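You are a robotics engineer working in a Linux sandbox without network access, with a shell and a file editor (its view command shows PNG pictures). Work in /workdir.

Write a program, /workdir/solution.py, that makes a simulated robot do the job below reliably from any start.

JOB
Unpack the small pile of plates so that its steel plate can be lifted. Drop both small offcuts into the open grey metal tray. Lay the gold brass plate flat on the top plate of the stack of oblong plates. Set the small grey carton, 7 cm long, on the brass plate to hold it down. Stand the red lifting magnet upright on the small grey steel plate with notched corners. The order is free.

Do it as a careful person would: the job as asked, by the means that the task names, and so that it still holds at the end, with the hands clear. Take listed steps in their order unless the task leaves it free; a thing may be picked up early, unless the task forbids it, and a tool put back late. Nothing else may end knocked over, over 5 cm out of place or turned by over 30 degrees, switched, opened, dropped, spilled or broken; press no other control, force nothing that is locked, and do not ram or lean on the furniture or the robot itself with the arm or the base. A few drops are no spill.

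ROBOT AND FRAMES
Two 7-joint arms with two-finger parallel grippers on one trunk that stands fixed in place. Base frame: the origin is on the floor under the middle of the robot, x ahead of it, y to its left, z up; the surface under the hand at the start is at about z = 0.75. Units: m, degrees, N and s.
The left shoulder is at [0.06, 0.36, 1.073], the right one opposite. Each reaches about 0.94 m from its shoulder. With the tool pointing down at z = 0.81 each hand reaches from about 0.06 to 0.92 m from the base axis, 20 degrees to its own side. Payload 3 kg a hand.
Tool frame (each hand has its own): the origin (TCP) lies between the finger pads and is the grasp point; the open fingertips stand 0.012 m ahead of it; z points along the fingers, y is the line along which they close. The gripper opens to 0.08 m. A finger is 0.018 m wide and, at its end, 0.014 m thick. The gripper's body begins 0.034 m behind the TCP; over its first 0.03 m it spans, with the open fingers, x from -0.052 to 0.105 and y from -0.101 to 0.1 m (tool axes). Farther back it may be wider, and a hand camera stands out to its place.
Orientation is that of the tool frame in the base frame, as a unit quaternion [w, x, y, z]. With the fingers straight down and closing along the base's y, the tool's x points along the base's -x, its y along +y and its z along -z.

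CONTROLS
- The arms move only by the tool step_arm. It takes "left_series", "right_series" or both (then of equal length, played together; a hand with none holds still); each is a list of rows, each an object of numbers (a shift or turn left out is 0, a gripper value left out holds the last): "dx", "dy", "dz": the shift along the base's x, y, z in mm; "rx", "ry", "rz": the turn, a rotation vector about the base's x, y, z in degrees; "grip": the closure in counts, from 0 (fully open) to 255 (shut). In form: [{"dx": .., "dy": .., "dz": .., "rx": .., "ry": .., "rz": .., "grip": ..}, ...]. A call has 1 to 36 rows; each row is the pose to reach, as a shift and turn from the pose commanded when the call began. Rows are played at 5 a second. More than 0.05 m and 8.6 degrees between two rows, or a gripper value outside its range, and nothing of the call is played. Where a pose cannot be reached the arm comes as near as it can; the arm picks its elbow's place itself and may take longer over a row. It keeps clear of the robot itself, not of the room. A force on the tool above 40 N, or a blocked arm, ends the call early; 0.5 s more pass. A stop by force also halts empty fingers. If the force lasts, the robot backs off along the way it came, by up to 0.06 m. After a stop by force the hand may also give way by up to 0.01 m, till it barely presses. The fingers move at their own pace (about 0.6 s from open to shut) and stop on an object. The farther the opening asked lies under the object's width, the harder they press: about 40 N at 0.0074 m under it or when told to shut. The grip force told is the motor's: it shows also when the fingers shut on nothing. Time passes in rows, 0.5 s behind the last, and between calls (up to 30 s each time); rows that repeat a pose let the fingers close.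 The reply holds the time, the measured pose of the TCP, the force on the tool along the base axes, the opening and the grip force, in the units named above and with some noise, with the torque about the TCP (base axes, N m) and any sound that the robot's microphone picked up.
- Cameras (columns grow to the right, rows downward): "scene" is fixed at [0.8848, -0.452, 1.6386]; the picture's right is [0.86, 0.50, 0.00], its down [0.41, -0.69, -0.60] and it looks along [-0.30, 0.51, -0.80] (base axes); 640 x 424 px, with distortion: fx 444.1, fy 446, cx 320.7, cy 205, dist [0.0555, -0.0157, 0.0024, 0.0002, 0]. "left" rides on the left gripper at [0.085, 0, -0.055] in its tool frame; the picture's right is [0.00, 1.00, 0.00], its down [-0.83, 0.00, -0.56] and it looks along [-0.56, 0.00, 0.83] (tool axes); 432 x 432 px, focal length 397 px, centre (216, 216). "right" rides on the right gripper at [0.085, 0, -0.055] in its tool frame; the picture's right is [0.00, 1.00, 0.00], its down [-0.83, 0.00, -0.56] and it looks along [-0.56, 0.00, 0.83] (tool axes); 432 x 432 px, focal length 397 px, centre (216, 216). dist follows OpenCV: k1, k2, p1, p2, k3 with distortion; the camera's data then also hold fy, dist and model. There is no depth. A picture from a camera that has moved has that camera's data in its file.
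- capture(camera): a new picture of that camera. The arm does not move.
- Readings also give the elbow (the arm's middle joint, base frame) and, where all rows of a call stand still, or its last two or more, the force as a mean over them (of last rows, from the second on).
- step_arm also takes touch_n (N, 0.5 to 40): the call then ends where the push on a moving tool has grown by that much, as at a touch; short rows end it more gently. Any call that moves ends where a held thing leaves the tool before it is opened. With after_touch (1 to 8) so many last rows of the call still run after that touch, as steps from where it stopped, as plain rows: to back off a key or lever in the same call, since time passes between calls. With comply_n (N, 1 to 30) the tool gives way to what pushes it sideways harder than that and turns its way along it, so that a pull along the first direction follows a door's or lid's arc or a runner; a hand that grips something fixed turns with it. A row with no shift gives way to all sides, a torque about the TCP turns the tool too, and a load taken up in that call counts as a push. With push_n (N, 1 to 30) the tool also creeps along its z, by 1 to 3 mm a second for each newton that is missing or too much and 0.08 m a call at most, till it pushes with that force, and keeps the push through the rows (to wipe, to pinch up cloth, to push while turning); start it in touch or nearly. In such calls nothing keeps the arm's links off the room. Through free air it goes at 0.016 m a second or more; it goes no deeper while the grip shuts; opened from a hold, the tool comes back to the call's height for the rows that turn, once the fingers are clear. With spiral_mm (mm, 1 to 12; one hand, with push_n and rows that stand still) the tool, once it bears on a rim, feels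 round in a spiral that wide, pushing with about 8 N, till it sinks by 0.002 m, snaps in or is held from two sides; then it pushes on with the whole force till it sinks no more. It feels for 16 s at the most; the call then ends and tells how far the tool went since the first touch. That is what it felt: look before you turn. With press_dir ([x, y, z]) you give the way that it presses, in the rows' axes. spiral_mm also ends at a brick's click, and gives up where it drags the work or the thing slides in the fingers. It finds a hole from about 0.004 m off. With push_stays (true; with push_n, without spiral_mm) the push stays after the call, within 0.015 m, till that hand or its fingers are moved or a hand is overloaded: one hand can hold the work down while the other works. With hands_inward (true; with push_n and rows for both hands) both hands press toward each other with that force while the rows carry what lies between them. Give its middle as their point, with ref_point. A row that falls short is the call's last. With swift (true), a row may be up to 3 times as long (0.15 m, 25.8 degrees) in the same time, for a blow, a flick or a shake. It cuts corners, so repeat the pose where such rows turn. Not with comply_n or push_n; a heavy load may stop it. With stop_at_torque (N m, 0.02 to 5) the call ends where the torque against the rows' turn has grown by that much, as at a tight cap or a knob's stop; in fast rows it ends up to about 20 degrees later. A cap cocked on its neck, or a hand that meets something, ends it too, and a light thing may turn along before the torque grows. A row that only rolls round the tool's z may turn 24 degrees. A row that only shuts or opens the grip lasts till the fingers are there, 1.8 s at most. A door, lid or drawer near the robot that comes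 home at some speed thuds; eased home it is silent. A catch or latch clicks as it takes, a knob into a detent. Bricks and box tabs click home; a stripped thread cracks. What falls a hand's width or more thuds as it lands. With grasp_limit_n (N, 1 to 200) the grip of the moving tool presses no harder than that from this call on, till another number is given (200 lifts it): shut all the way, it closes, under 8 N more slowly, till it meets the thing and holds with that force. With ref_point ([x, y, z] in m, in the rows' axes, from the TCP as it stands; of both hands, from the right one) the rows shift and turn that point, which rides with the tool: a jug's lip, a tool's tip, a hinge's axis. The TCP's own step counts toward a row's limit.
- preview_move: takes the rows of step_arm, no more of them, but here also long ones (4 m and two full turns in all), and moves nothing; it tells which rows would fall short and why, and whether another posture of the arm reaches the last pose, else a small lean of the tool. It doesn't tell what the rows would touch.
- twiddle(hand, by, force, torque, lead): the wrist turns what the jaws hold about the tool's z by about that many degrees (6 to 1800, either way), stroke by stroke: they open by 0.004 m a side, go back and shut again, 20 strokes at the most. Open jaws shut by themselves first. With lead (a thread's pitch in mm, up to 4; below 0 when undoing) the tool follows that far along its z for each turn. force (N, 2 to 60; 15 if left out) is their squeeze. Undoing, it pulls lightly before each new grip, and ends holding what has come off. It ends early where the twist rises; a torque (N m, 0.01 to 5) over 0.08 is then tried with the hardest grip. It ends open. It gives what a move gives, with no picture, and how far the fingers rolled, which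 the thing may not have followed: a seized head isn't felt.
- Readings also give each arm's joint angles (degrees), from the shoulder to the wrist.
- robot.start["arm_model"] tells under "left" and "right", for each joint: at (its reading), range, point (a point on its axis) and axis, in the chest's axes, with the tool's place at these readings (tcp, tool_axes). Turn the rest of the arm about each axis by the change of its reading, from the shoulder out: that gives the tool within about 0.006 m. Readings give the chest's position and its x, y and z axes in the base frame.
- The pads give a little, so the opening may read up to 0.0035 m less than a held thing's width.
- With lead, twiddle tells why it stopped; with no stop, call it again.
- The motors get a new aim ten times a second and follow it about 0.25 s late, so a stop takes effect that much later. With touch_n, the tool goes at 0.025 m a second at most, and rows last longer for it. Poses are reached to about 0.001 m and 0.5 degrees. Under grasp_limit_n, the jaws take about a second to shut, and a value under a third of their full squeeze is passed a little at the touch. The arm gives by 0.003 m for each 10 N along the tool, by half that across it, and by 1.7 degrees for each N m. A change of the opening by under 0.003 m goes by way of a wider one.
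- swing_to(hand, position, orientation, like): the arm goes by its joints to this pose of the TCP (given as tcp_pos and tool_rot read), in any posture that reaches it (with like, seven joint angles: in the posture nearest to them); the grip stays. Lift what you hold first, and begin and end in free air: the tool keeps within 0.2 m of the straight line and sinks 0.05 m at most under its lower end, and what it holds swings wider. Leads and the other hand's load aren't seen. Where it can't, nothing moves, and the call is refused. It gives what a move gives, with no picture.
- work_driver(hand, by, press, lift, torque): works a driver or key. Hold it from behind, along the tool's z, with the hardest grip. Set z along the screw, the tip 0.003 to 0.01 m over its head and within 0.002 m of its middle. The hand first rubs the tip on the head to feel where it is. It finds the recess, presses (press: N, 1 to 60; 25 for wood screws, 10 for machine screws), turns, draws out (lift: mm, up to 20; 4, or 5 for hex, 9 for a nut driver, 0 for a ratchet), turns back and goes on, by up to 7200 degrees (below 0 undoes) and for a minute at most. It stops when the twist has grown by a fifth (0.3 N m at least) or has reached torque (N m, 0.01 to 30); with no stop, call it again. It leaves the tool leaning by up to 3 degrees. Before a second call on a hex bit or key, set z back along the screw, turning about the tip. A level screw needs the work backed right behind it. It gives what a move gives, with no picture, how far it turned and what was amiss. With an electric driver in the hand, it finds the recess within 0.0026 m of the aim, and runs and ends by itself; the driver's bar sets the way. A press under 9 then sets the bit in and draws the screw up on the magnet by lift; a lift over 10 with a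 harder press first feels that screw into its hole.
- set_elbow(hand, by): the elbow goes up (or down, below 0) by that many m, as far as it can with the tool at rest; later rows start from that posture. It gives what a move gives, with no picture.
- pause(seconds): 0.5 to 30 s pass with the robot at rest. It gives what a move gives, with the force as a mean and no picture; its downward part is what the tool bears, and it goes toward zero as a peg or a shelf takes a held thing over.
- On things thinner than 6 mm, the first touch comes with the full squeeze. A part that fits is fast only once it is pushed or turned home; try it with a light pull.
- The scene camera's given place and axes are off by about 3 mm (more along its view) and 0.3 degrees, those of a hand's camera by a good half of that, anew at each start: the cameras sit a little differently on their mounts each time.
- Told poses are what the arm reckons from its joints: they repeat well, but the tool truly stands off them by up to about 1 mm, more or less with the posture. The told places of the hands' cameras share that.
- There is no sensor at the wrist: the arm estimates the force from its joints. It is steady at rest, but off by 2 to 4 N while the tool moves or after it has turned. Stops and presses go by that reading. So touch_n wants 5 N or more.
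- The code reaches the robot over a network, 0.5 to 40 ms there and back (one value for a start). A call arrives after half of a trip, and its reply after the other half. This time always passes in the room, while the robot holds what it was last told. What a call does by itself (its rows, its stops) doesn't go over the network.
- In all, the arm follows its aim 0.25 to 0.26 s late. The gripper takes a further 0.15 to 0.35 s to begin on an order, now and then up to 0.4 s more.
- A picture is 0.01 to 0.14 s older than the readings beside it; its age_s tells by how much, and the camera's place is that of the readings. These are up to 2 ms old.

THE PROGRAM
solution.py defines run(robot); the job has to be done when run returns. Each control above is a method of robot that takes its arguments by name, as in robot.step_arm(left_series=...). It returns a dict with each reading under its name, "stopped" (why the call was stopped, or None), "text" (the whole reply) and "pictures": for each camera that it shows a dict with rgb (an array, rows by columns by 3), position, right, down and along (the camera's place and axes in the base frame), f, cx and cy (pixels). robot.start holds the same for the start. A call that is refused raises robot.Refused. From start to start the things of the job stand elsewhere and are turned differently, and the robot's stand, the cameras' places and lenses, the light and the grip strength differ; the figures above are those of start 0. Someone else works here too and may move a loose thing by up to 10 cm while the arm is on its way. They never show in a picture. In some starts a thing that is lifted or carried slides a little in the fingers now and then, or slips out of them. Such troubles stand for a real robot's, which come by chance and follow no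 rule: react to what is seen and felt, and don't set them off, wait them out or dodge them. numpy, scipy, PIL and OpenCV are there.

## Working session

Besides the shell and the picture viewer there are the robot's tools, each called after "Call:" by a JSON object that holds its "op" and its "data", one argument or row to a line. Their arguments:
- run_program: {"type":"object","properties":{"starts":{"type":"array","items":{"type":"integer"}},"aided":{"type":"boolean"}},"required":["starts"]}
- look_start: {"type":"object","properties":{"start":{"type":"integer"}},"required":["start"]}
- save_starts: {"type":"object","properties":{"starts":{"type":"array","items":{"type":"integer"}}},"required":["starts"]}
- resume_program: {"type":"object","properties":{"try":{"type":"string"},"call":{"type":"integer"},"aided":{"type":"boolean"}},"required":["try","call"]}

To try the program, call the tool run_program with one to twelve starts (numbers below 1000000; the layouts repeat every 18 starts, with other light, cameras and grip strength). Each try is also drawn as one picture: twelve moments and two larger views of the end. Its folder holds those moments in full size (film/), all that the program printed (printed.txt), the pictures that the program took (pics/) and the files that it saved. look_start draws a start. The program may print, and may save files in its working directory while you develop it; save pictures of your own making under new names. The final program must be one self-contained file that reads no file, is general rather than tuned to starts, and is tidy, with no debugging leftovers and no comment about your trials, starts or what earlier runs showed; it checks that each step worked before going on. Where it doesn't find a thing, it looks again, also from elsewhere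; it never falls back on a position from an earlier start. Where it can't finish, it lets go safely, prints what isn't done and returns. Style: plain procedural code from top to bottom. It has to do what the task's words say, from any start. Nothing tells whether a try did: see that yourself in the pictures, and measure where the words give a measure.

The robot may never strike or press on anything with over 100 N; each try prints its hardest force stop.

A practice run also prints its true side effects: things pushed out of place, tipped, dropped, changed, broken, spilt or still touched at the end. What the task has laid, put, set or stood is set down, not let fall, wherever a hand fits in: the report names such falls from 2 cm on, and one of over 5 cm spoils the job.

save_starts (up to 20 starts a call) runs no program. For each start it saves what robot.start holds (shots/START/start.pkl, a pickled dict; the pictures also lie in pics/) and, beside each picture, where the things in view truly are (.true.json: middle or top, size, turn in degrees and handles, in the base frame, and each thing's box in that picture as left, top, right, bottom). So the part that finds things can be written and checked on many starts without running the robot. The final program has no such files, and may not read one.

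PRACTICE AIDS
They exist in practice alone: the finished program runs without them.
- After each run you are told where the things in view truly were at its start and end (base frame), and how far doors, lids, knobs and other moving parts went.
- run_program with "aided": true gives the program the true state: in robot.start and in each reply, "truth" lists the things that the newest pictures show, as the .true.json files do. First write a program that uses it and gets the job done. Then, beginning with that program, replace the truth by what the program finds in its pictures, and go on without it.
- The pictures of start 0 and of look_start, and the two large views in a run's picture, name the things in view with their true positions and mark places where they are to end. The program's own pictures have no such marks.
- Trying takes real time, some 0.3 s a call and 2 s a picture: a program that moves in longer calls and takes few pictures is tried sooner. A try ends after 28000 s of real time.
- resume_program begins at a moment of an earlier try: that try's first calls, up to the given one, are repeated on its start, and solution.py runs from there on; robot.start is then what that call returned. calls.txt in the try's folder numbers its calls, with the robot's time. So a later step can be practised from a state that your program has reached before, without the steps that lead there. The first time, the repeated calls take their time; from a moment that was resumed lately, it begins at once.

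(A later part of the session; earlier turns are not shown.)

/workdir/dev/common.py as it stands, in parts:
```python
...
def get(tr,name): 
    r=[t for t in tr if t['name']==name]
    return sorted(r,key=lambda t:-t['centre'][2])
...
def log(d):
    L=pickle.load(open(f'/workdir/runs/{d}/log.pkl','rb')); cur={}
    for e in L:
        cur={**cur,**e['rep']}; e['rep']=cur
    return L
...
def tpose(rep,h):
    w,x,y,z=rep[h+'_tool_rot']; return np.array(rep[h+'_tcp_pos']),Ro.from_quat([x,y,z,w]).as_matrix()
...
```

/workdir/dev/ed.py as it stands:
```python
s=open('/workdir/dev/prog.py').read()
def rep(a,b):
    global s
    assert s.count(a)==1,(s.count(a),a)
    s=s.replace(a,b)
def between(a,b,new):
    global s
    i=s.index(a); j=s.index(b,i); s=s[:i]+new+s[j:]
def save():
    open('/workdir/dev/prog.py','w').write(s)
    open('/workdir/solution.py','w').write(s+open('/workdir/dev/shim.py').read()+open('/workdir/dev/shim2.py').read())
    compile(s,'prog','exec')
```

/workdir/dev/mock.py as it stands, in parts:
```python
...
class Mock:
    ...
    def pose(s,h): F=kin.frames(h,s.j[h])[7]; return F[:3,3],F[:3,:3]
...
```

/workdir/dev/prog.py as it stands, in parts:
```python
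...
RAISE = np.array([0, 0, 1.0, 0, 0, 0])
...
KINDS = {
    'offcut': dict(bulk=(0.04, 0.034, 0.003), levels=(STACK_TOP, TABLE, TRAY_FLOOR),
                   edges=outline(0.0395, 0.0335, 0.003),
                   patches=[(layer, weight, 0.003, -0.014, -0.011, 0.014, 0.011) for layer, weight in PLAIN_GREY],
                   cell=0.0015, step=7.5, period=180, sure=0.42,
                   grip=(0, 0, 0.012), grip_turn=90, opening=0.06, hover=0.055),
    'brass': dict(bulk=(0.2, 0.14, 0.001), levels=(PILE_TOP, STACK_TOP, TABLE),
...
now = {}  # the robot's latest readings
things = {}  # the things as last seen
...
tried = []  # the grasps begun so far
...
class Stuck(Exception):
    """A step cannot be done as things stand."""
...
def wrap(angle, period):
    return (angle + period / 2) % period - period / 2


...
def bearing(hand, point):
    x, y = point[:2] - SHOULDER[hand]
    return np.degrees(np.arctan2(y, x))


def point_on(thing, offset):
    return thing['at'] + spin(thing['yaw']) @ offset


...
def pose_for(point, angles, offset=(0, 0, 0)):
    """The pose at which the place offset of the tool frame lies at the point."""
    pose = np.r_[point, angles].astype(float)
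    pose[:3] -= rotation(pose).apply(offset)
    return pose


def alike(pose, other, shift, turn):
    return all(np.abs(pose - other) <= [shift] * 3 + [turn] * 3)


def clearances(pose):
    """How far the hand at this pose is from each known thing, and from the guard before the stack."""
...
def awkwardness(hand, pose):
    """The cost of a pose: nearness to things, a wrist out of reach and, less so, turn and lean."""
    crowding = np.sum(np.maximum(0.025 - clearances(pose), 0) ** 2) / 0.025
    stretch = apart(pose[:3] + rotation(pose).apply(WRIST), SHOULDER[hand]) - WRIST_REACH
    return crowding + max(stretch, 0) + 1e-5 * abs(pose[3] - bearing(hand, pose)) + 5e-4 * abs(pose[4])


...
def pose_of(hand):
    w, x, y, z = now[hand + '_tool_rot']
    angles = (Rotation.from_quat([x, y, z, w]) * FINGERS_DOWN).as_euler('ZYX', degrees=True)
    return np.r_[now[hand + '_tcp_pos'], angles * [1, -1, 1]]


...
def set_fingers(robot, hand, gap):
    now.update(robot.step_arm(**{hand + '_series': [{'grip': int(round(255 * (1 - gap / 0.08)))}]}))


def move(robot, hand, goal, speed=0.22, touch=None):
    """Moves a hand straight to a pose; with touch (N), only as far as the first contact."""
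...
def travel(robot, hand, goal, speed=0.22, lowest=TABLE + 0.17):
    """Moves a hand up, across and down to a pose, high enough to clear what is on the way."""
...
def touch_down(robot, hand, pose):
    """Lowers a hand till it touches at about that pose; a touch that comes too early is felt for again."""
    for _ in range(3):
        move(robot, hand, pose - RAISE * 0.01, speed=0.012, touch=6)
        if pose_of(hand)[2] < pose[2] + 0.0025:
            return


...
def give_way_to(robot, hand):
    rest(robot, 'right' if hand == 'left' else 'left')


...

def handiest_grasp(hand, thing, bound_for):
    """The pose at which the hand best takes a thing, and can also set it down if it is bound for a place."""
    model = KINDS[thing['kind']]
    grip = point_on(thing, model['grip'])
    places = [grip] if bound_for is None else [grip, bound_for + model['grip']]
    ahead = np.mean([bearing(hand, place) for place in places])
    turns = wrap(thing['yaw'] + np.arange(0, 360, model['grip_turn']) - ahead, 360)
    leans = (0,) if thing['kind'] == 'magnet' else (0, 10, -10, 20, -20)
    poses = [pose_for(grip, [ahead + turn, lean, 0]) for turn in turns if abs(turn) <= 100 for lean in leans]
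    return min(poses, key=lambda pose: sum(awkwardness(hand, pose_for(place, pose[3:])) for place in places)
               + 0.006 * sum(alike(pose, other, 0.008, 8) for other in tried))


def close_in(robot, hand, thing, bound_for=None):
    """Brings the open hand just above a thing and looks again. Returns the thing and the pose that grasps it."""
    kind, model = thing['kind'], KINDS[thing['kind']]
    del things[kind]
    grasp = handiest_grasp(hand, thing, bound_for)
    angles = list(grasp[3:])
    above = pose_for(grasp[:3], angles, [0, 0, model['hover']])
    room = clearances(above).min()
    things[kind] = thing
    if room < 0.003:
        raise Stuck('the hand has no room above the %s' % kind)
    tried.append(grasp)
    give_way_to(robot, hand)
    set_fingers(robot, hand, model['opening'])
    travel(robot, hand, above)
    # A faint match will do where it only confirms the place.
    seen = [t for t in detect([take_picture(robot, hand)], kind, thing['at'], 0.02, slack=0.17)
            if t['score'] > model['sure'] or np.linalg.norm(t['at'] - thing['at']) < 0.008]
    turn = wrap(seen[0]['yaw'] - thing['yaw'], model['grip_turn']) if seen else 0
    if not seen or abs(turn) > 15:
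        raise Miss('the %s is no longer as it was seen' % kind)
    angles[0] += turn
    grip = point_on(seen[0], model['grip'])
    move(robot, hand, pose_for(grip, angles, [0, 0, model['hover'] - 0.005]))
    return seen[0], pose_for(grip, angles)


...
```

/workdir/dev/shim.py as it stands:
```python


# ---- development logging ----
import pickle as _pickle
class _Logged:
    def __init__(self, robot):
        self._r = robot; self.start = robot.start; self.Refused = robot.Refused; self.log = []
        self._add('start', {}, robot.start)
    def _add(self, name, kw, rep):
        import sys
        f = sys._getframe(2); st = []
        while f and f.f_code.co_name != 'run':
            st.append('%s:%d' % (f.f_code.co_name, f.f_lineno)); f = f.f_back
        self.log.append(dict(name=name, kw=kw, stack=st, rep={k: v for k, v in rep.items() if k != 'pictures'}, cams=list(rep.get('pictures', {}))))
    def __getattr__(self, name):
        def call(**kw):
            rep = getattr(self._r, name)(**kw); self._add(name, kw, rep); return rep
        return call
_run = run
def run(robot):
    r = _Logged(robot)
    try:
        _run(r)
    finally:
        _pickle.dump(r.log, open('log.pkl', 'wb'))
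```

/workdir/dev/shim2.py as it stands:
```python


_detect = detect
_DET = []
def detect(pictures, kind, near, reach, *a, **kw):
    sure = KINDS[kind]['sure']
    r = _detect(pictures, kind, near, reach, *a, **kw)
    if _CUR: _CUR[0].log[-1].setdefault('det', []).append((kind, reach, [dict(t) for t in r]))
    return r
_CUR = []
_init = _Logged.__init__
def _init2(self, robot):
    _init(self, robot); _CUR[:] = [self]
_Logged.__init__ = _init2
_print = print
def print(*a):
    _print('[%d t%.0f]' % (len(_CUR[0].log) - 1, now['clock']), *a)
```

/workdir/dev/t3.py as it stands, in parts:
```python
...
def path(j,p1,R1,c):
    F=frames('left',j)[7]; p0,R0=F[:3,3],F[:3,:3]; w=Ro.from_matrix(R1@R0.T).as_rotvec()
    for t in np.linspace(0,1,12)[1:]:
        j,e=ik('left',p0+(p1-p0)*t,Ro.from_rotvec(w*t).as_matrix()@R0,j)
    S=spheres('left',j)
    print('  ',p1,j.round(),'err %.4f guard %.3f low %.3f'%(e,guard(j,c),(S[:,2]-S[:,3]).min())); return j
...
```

View /tmp/a.png

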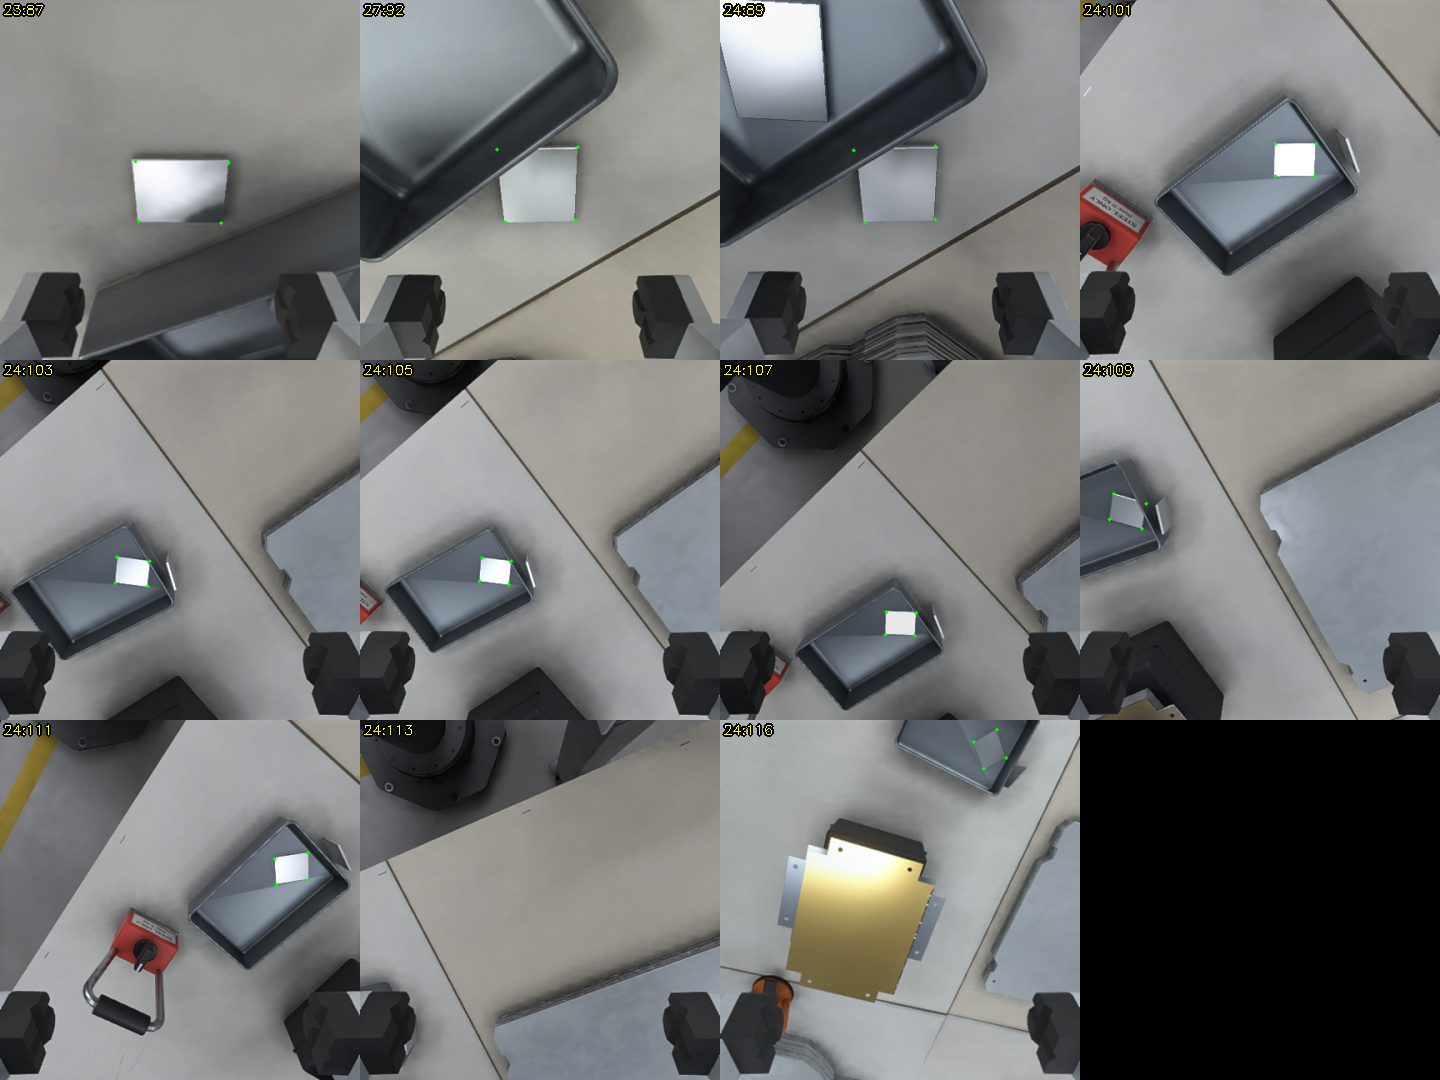

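```bash
cd /workdir/dev; python3 - <<'E'
from common import *
for i,e in enumerate(log('012_start23')):
    if e['name']=='step_arm' and 'limit' in (e['rep']['stopped'] or ''): print(i,e['stack'][:2],e['kw'],e['rep']['stopped'][:90])
E
python3 - <<'E'
from ed import *
between("def handiest_grasp(","    # A faint match",'''def handiest_grasp(hand, thing, bound_for):
    """The pose at which the hand best takes a thing, and sets it down too if it is bound for a place."""
    model = KINDS[thing['kind']]
    grip = point_on(thing, model['grip'])
    places = [grip] if bound_for is None else [grip, bound_for + model['grip']]
    ahead = np.mean([bearing(hand, place) for place in places])
    turns = wrap(thing['yaw'] + np.arange(0, 360, model['grip_turn']) - ahead, 360)
    leans = (0,) if thing['kind'] == 'magnet' else (0, 10, -10, 20, -20)
    poses = [pose_for(grip, [ahead + turn, lean, 0]) for turn in turns if abs(turn) <= 100 for lean in leans]
    poses = [pose for pose in poses if clearances(pose + RAISE * 0.05).min() > 0.005
             and clearances(pose_for(grip, pose[3:], [0, 0, model['hover']])).min() > 0.01]
    if not poses:
        raise Stuck('the hand has no room at the %s' % thing['kind'])
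    return min(poses, key=lambda pose: sum(awkwardness(hand, pose_for(place, pose[3:])) for place in places)
               + 0.006 * sum(alike(pose, other, 0.008, 8) for other in tried))


def close_in(robot, hand, thing, bound_for=None):
    """Brings the open hand just above a thing and looks again. Returns the thing and the pose that grasps it."""
    kind, model = thing['kind'], KINDS[thing['kind']]
    del things[kind]
    tried.append(handiest_grasp(hand, thing, bound_for))
    things[kind] = thing
    grip, angles = tried[-1][:3], list(tried[-1][3:])
    give_way_to(robot, hand)
    set_fingers(robot, hand, model['opening'])
    travel(robot, hand, pose_for(grip, angles, [0, 0, model['hover']]))
''')
rep("grip_turn=90, opening=0.06","grip_turn=90, opening=0.053")
rep('''    """Lowers a hand till it touches at about that pose; a touch that comes too early is felt for again."""
    for _ in range(3):
        move(robot, hand, pose - RAISE * 0.01, speed=0.012, touch=6)
        if pose_of(hand)[2] < pose[2] + 0.0025:
            return
''','''    """Lowers a hand till it touches, again if that comes too early. Returns whether it got down to the pose."""
    for _ in range(3):
        move(robot, hand, pose - RAISE * 0.01, speed=0.012, touch=6)
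        if pose_of(hand)[2] < pose[2] + 0.0025:
            return True
    return False
''')
save()
E
python3 - <<'E'
import sys; sys.path.insert(0,'/workdir/dev')
from common import *
import prog as P
# touch heights against lean, and lateral error of close looks
rows=[];err=[]
for run in sorted(os.listdir('/workdir/runs')):
    if run[:3] not in('008','009','012'): continue
    L=log(run)
    for i,e in enumerate(L):
        if e['name']=='step_arm' and e['stack'][1].startswith('pinch') and 'drop_off' in ' '.join(e['stack']) and .03<e['rep']['left_finger_gap']<.045:
            P.now.update(e['rep']); p=P.pose_of('left'); rows.append((round(p[4]/10)*10,round(1000*(p[2]-(.789 if p[2]>.78 else .762)),1)))
        for k,r,ts in e.get('det',[]):
            if k=='offcut' and r==.02 and ts:
                R=tpose(e['rep'],'left')[1]; d=min((np.array(t['centre'])-ts[0]['at'] for t in things(e['rep']) if 'offcut' in t['name']),key=np.linalg.norm); err.append(round(abs(d@R[:,1])*1000,1))
for l in set(r[0] for r in rows): v=[r[1] for r in rows if r[0]==l]; print(l,len(v),min(v),max(v))
print(np.sort(err)[-8:])
E
```

```text
48 ['move:324', 'touch_down:353'] {'left_series': [{'dx': -0.022071755196306775, 'dy': 0.020683210338767744, 'dz': -2.2444444444444933, 'rx': -0.027913353092061007, 'ry': -0.005651523639665476, 'rz': 0.02991146246532057}, {'dx': -0.04414351039261355, 'dy': 0.041366420677591, 'dz': -4.488888888888876, 'rx': -0.05582377810439995, 'ry': -0.011317579349128727, 'rz': 0.05981589002639164}, {'dx': -0.06621526558892032, 'dy': 0.06204963101635874, 'dz': -6.733333333333369, 'rx': -0.08373126960102305, 'ry': -0.016998165834005225, 'rz': 0.08971327899192509}, {'dx': -0.0882870207852271, 'dy': 0.082732841355182, 'dz': -8.977777777777751, 'rx': -0.11163582214470913, 'ry':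 -0.022693281797824625, 'rz': 0.11960362567068022}, {'dx': -0.11035877598142285, 'dy': 0.10341605169394974, 'dz': -11.222222222222245, 'rx': -0.13953743029700943, 'ry': -0.02840292594202841, 'rz': 0.1494869263713857}, {'dx': -0.13243053117772963, 'dy': 0.124099262032773, 'dz': -13.466666666666626, 'rx': -0.16743608861824735, 'ry': -0.034127096965967565, 'rz': 0.17936317740277513}, {'dx': -0.1545022863740364, 'dy': 0.14478247237154074, 'dz': -15.71111111111112, 'rx': -0.19533179166751916, 'ry': -0.039865793566900336, 'rz': 0.20923237507355408}, {'dx': -0.17657404157034318, 'dy': 0.165465682710364, 'dz': -17.955555555555502, 'rx': -0.22322453400269343, 'ry': -0.04561901443998971, 'rz': 0.23909451569244192}, {'dx': -0.19864579676664995, 'dy': 0.18614889304913174, 'dz': -20.199999999999996, 'rx': -0.2511143101804115, 'ry': -0.051386758278301296, 'rz': 0.26894959556817655}], 'touch_n': 6} stopped in row 6 (left hand): the force on the tool passed its limit at 40 N (the readings
0 54 -0.6 1.3
10 4 0.6 1.4
20 1 2.4 2.4
[  1.8   2.    2.3   2.4   3.6   4.6  81.9 103. ]
```

```bash
cd /workdir/dev; wc -l prog.py; cat prog.py | sed -n 1,330p
```

```text
683 prog.py
"""Unpacks the pile of plates.

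The offcuts go into the tray, the brass plate onto the stack, the carton onto the brass plate and
the magnet onto the steel plate. Things are found by their outlines and colours in the pictures of
the hand cameras. A thing is a dict of kind, at (the middle of its foot), yaw and score; a pose of
a hand is [x, y, z, yaw, lean, roll], with all angles 0 for fingers straight down. Units: m, degrees.
"""
import cv2
import numpy as np
from scipy.spatial.transform import Rotation

# ---------------------------------------------------------------- the robot

SHOULDER = {'left': np.array([0.06, 0.36]), 'right': np.array([0.06, -0.36])}
REST = {'left': np.array([0.55, 0.5, 1.12, 0, 0, 0]), 'right': np.array([0.45, -0.55, 1.12, 0, 0, 0])}
REST_JOINTS = {'left': [-3, -9, -13, 121, -2, 68, -14], 'right': [-13, -22, -11, 134, -5, 68, -22]}
FINGERS_DOWN = Rotation.from_euler('y', 180, degrees=True)
CAMERA = np.array([0.085, 0, -0.055])
CAMERA_AXES = np.array([[0, 1, 0], [-0.827, 0, -0.562], [-0.562, 0, 0.827]])
WRIST, WRIST_REACH = np.array([0, 0, -0.207]), 0.77
HAND_POINTS = np.array(
    [[x, y, z] for x in np.linspace(-0.052, 0.105, 5) for y in np.linspace(-0.101, 0.101, 7) for z in (-0.034, -0.1)]
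    + [[x, y, 0.012] for x in (-0.01, 0.01) for y in (-0.05, 0, 0.05)]
    + [[0.09 * np.cos(a), 0.09 * np.sin(a), -0.135] for a in np.radians(range(0, 360, 30))])
RAISE = np.array([0, 0, 1.0, 0, 0, 0])

# ---------------------------------------------------------------- the things

TABLE, TABLE_EDGE = 0.75, 0.3
TRAY_FLOOR, STACK_TOP, STEEL_TOP, PILE_TOP = TABLE + np.array([0.004, 0.027, 0.136, 0.181])
GRIP_BAR = np.array([0, 0.0295, 0.125])  # the middle of the magnet's handle, from its foot
TOE = np.array([0, -0.0245, 0])  # the edge of its foot that is lowest when it hangs
HANG = 16.5  # its tilt when it hangs by the handle
LOOKOUTS = np.array([[0.73, 0.5, TABLE], [0.73, 0.24, TABLE], [0.47, 0.19, TABLE], [0.75, -0.15, STEEL_TOP],
                     [0.46, -0.01, TABLE], [0.46, -0.2, TABLE], [0.46, -0.4, TABLE], [0.68, -0.4, TABLE],
                     [0.5, -0.6, TABLE], [0.66, 0.04, TABLE]])
RED, GOLD, TAN, DARK, SHOWN = 2, 3, 4, 5, 6  # layers of a picture
PLAIN_GREY = ((RED, -0.5), (GOLD, -0.5), (DARK, -0.12), (0, -0.3), (1, -0.3))


def outline(length, width, height, notch=0.0, shift=0.0):
    """The edges (height, u0, v0, u1, v1) of a rectangle, with notched corners if asked."""
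    a, b = length / 2, width / 2
    edges = []
    for s in (-1, 1):
        edges.append((height, notch - a, s * b + shift, a - notch, s * b + shift))
        edges.append((height, s * a, notch - b + shift, s * a, b - notch + shift))
        for t in (-1, 1) if notch else ():
            u, v = s * (a - notch), t * (b - notch)
            edges += [(height, u, v, s * a, v), (height, u, v, u, t * b)]
    return edges


# bulk: the room that it takes; levels: what it may rest on; patches: (layer, weight, height, u0, v0, u1, v1);
# cell, step, period: the grid of places and yaws that is searched; sure: the least score of a true match;
# grip, grip_turn, opening, hover: where, how and from how far above it is grasped.
KINDS = {
    'offcut': dict(bulk=(0.04, 0.034, 0.003), levels=(STACK_TOP, TABLE, TRAY_FLOOR),
                   edges=outline(0.0395, 0.0335, 0.003),
                   patches=[(layer, weight, 0.003, -0.014, -0.011, 0.014, 0.011) for layer, weight in PLAIN_GREY],
                   cell=0.0015, step=7.5, period=180, sure=0.42,
                   grip=(0, 0, 0.012), grip_turn=90, opening=0.053, hover=0.055),
    'brass': dict(bulk=(0.2, 0.14, 0.001), levels=(PILE_TOP, STACK_TOP, TABLE),
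                  edges=outline(0.2, 0.14, 0.001, notch=0.02),
                  patches=[(GOLD, 0.2, 0.001, -0.08, -0.065, 0.08, 0.065)],
                  cell=0.003, step=4, period=180, sure=0.52),
    'steel': dict(bulk=(0.2, 0.16, 0.001), levels=(STEEL_TOP,),
                  edges=outline(0.2, 0.14, 0, notch=0.02), patches=[],
                  cell=0.003, step=4, period=180, sure=0.35),
    'stack': dict(bulk=(0.548, 0.33, 0.027), levels=(TABLE,),
                  edges=outline(0.548, 0.33, 0.027), patches=[],
                  cell=0.005, step=2, period=180, sure=0.37),
    'tray': dict(bulk=(0.16, 0.11, 0.04), levels=(TABLE,),
                 edges=outline(0.158, 0.108, 0.04),
                 patches=[(DARK, 0.2, 0.04, -0.075, s * 0.042, 0.075, s * 0.051) for s in (-1, 1)]
                 + [(DARK, 0.2, 0.04, s * 0.067, -0.05, s * 0.076, 0.05) for s in (-1, 1)]
                 + [(DARK, -0.8, 0.04, -0.11, -0.085, 0.11, 0.085)],
                 cell=0.003, step=5, period=180, sure=0.75),
    'carton': dict(bulk=(0.07, 0.06, 0.045), levels=(STEEL_TOP, STACK_TOP, TABLE, TRAY_FLOOR),
                   edges=outline(0.069, 0.059, 0.045) + outline(0.069, 0.025, 0.045)[::2],
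                   patches=[(TAN, 0.6, 0.045, -0.033, -0.01, 0.033, 0.01)]
                   + [(TAN, -0.3, 0.045, -0.033, s * 0.015, 0.033, s * 0.027) for s in (-1, 1)],
                   cell=0.002, step=6, period=180, sure=0.9,
                   grip=(0, 0, 0.024), grip_turn=180, opening=0.08, hover=0.06),
    'magnet': dict(bulk=(0.1, 0.08, 0.136), levels=(TABLE, STEEL_TOP),
                   edges=[e for e in outline(0.072, 0.047, 0.044) if e[2] < 0]
                   + outline(0.063, 0.0205, GRIP_BAR[2], shift=GRIP_BAR[1])[::2],
                   patches=[(RED, 0.25, 0.044, s * 0.018, -0.021, s * 0.035, 0.012) for s in (-1, 1)]
                   + [(RED, -0.2, 0.05, -0.009, -0.015, 0.009, 0.004), (DARK, 0.15, GRIP_BAR[2], -0.028, 0.021, 0.028, 0.038)],
                   cell=0.0025, step=7.5, period=360, sure=0.95,
                   grip=GRIP_BAR - [0, 0, 0.0155], grip_turn=180, opening=0.06, hover=0.05),
}

now = {}  # the robot's latest readings
things = {}  # the things as last seen
expected = {}  # where to look first for each kind
tried = []  # the grasps begun so far


class Miss(Exception):
    """An attempt went wrong and can be made again."""


class Stuck(Exception):
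    """A step cannot be done as things stand."""


# ---------------------------------------------------------------- geometry

def spin(yaw):
    return Rotation.from_euler('z', yaw, degrees=True).as_matrix()


def wrap(angle, period):
    return (angle + period / 2) % period - period / 2


def apart(a, b):
    return np.hypot(a[0] - b[0], a[1] - b[1])


def bearing(hand, point):
    x, y = point[:2] - SHOULDER[hand]
    return np.degrees(np.arctan2(y, x))


def point_on(thing, offset):
    return thing['at'] + spin(thing['yaw']) @ offset


def over(kind, point, margin=0.0):
    """Whether a point lies above the thing of that kind, at least margin inside its border."""
    if kind not in things:
        return False
    offset = (point - things[kind]['at']) @ spin(things[kind]['yaw'])
    return all(np.abs(offset[:2]) < np.array(KINDS[kind]['bulk'][:2]) / 2 - margin)


def borne(kind, point):
    """Whether there is something for a thing to rest on at this place and height."""
    for support, level in (('stack', STACK_TOP), ('tray', TRAY_FLOOR)):
        if support != kind and over(support, point):
            return point[2] == level
    if point[2] >= STEEL_TOP:
        return kind == 'brass' or over('steel', point)
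    return point[2] == TABLE and point[0] > TABLE_EDGE and not over('steel', point, 0.015)


def hidden(point, eye):
    """Whether the pile or the magnet stands between the camera and this place."""
    return any(over(kind, p) for kind in things.keys() & {'steel', 'brass', 'magnet'} for p in np.linspace(point, eye, 40)
               if point[2] + 0.05 < p[2] < things[kind]['at'][2] + KINDS[kind]['bulk'][2] + 0.005)


def rotation(pose):
    return Rotation.from_euler('ZYX', pose[3:] * [1, -1, 1], degrees=True) * FINGERS_DOWN


def pose_for(point, angles, offset=(0, 0, 0)):
    """The pose at which the place offset of the tool frame lies at the point."""
    pose = np.r_[point, angles].astype(float)
    pose[:3] -= rotation(pose).apply(offset)
    return pose


def alike(pose, other, shift, turn):
    return all(np.abs(pose - other) <= [shift] * 3 + [turn] * 3)


def clearances(pose):
    """How far the hand at this pose is from each known thing, and from the guard before the stack."""
    boxes = [(t['at'], t['yaw'], KINDS[kind]['bulk']) for kind, t in things.items()]
    if 'stack' in things:
        boxes.append((things['stack']['at'] + [-0.49, 0.29, 0], 0, (0.1, 0.6, 0.275)))
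    points = pose[:3] + rotation(pose).apply(HAND_POINTS)
    gaps = [1.0]
    for at, yaw, bulk in boxes:
        local = (points - at) @ spin(yaw)
        beyond = np.c_[np.abs(local[:, :2]), local[:, 2]] - np.multiply(bulk, [0.5, 0.5, 1])
        gaps.append(np.min(np.linalg.norm(np.maximum(beyond, 0), axis=1) + np.minimum(beyond.max(1), 0)))
    return np.array(gaps)


def awkwardness(hand, pose):
    """The cost of a pose: nearness to things, a wrist out of reach and, less so, turn and lean."""
    crowding = np.sum(np.maximum(0.025 - clearances(pose), 0) ** 2) / 0.025
    stretch = apart(pose[:3] + rotation(pose).apply(WRIST), SHOULDER[hand]) - WRIST_REACH
    return crowding + max(stretch, 0) + 1e-5 * abs(pose[3] - bearing(hand, pose)) + 5e-4 * abs(pose[4])


# ---------------------------------------------------------------- seeing

def take_picture(robot, hand):
    """A hand's picture as layers (brightness, hue, colour cues, what the fingers leave free), with its projection."""
    shot = robot.capture(camera=hand)['pictures'][hand]
    lens = np.array([[shot['f'], 0, shot['cx'] - 0.5], [0, shot.get('fy', shot['f']), shot['cy'] - 0.5], [0, 0, 1]])
    rgb = np.asarray(shot['rgb'], np.float32)
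    shown = np.ones(rgb.shape[:2], np.float32)
    if 'dist' in shot:
        rgb, shown = (cv2.undistort(a, lens, np.asarray(shot['dist'], float)) for a in (rgb, shown))
    for side in (-1, 1):
        finger = np.array([[x, side * (now[hand + '_finger_gap'] / 2 + y), z] for x in (-0.011, 0.011)
                           for y, z in ((-0.003, 0.014), (0.016, 0.014), (0, -0.02), (0.03, -0.02))])
        pixels = (finger - CAMERA) @ CAMERA_AXES.T @ lens.T
        cv2.fillConvexPoly(shown, cv2.convexHull((pixels[:, :2] / pixels[:, 2:]).astype(np.int32)), 0)
    if pinches(hand):
        shown[int(shot['cy'] + 0.17 * shot['f']):] = 0
    tone = np.log(rgb + 20)
    r, g, b = np.moveaxis(cv2.GaussianBlur(tone, (0, 0), 0.7), 2, 0)
    cues = [(r - g - 0.7 * np.maximum(g - b, 0) - 0.15) / 0.25, (g - b - 0.2) / 0.2, (r - b + 0.2) / 0.7,
            (np.percentile(g, 70) - g - 0.3) / 0.5]
    layers = np.dstack([tone.mean(2), 0.5 * (r - b), np.clip(np.dstack(cues), 0, 1), shown]).astype(np.float32)
    axes = np.array([shot['right'], shot['down'], shot['along']], float)
    return dict(layers=layers, eye=np.asarray(shot['position'], float), view=lens @ axes, f=shot['f'])


def plan_view(picture, middle, yaw, cell, half):
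    """A picture's layers on a level grid; the first two then tell of edges along u and along v."""
    u, v = cell * spin(yaw).T[:2]
    warp = picture['view'] @ np.column_stack([u, v, middle - half * (u + v) - picture['eye']])
    flags = cv2.INTER_LINEAR | cv2.WARP_INVERSE_MAP
    maps = [m for part in picture['parts'] for m in cv2.split(cv2.warpPerspective(part, warp, (2 * half + 1,) * 2, flags=flags))]
    shown = cv2.erode((maps[SHOWN] > 0.99).astype(np.float32), np.ones((5, 5)))
    slope, smooth = np.array([-0.5, 0, 0.5]), np.ones(7) / 7
    dv, du = (cv2.magnitude(*(cv2.sepFilter2D(m, -1, *kernels) for m in maps[:2])) * shown
              for kernels in ((smooth, slope), (slope, smooth)))
    for k, (across, along, way) in enumerate(((dv, du, 1), (du, dv, -1))):
        clutter = np.maximum(cv2.morphologyEx(across, cv2.MORPH_OPEN, np.ones((7, 1)[::way])), 1.5 * along)
        edge = np.maximum(across - clutter, 0) / (0.008 + cv2.dilate(across, np.ones((5, 1)[::way])))
        maps[k] = 0.3 * edge + 0.7 * cv2.dilate(edge, np.ones((3, 1)[::way]))
    return [m * shown for m in maps]


def box_mean(total, box, cell, pad, n):
    """The mean over a box (u0, v0, u1, v1) about each of n by n cells, from an integral image."""
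    u0, u1 = sorted(pad + int(round(u / cell)) for u in box[0::2])
    v0, v1 = sorted(pad + int(round(v / cell)) for v in box[1::2])
    rows = total[v1 + 1:v1 + 1 + n] - total[v0:v0 + n]
    return (rows[:, u1 + 1:u1 + 1 + n] - rows[:, u0:u0 + n]) / ((u1 - u0 + 1) * (v1 - v0 + 1))


def match(pictures, kind, middle, reach, yaws, cell):
    """The matches of a kind on the level of middle, best first. A good one has all its edges and its colours."""
    edges, patches = KINDS[kind]['edges'], KINDS[kind]['patches']
    features = [(int(e[1] == e[3]), None, *e) for e in edges] + patches
    pad, span = int(np.abs([f[3:] for f in features]).max() / cell) + 4, int(reach / cell)
    n = 2 * span + 1
    blurred = []
    for p in pictures:
        blur = np.clip(0.5 * cell * p['f'] / np.linalg.norm(middle - p['eye']), 0.5, 4)
        blurred.append(dict(p, parts=[cv2.GaussianBlur(p['layers'][..., k:k + 4], (0, 0), blur) for k in (0, 4)]))
    found = []
    for yaw in yaws:
        colour, edge = np.zeros((2, n, n))
        for height in {f[2] for f in features}:
            level = [f for f in features if f[2] == height]
            views = [plan_view(p, middle + [0, 0, height], yaw, cell, span + pad) for p in blurred]
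            totals = {k: cv2.integral(sum(v[k] for v in views)) for k in {SHOWN} | {f[0] for f in level}}
            for layer, weight, _, *box in level:
                mean = box_mean(totals[layer], box, cell, pad, n) / np.maximum(box_mean(totals[SHOWN], box, cell, pad, n), 0.7)
                if weight:
                    colour += weight * mean
                else:
                    edge += np.log(mean + 0.03)
        score = colour + np.exp(edge / len(edges))
        peaks = np.argwhere(score >= cv2.dilate(score, np.ones((15, 15))))
        for v, u in peaks[np.argsort(-score[tuple(peaks.T)])[:6]]:
            found.append(dict(kind=kind, at=middle + spin(yaw) @ [u - span, v - span, 0] * cell, yaw=yaw, score=score[v, u]))
    return sorted(found, key=lambda t: -t['score'])


def distinct(matches, spacing):
    """The matches that have no better one within that distance, best first."""
    kept = []
    for thing in sorted(matches, key=lambda t: -t['score']):
        if all(apart(thing['at'], other['at']) > spacing for other in kept):
            kept.append(thing)
    return kept


def detect(pictures, kind, near, reach, slack=0.0):
    """The things of a kind that the pictures show within about reach of a point, the surest first."""
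    model = KINDS[kind]
    cell, step, least = model['cell'], model['step'], model['sure'] - slack
    found = []
    for level in model['levels']:
        rough = [t for t in match(pictures, kind, np.r_[near[:2], level], reach, np.arange(0, model['period'], step), cell)
                 if t['score'] > 0.6 * least and borne(kind, t['at'])]
        if kind == 'offcut':
            rough = [t for t in rough if not hidden(t['at'], pictures[0]['eye'])]
        for t in distinct(rough, 6 * cell)[:3]:
            found.append(match(pictures, kind, t['at'], 3 * cell, t['yaw'] + np.linspace(-step, step, 11), 0.65 * cell)[0])
    return distinct((t for t in found if t['score'] > least), 6 * cell)


# ---------------------------------------------------------------- moving

def pose_of(hand):
    w, x, y, z = now[hand + '_tool_rot']
    angles = (Rotation.from_quat([x, y, z, w]) * FINGERS_DOWN).as_euler('ZYX', degrees=True)
    return np.r_[now[hand + '_tcp_pos'], angles * [1, -1, 1]]


def pinches(hand):
    return now[hand + '_finger_force'] > 5 and now[hand + '_finger_gap'] > 0.0003


def bears_weight(hand):
    return now[hand + '_finger_force'] > 5 and now[hand + '_ft_force'][2] < -4


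def set_fingers(robot, hand, gap):
    now.update(robot.step_arm(**{hand + '_series': [{'grip': int(round(255 * (1 - gap / 0.08)))}]}))


def move(robot, hand, goal, speed=0.22, touch=None):
    """Moves a hand straight to a pose; with touch (N), only as far as the first contact."""
    start, loaded = pose_of(hand), pinches(hand)
    way = goal - start
    count = 1 + int(max(5 * np.linalg.norm(way[:3]) / speed, np.abs(way[3:]).sum() / min(8, 80 * speed)))
    for part in np.array_split(np.linspace(start, goal, count + 1)[1:], 1 + count // 22):
        steps = [np.r_[1000 * (p - start)[:3], (rotation(p) * rotation(start).inv()).as_rotvec(degrees=True)] for p in part]
        rows = [dict(zip(('dx', 'dy', 'dz', 'rx', 'ry', 'rz'), map(float, step))) for step in steps]
        now.update(robot.step_arm(**{hand + '_series': rows}, **({'touch_n': touch} if touch else {})))
        stopped = now['stopped']
        if loaded and not pinches(hand):
            set_fingers(robot, hand, 0)
            if not pinches(hand):
                raise Miss('the load slipped out of the fingers')
        if stopped and (not touch or 'blocked' in stopped):
```

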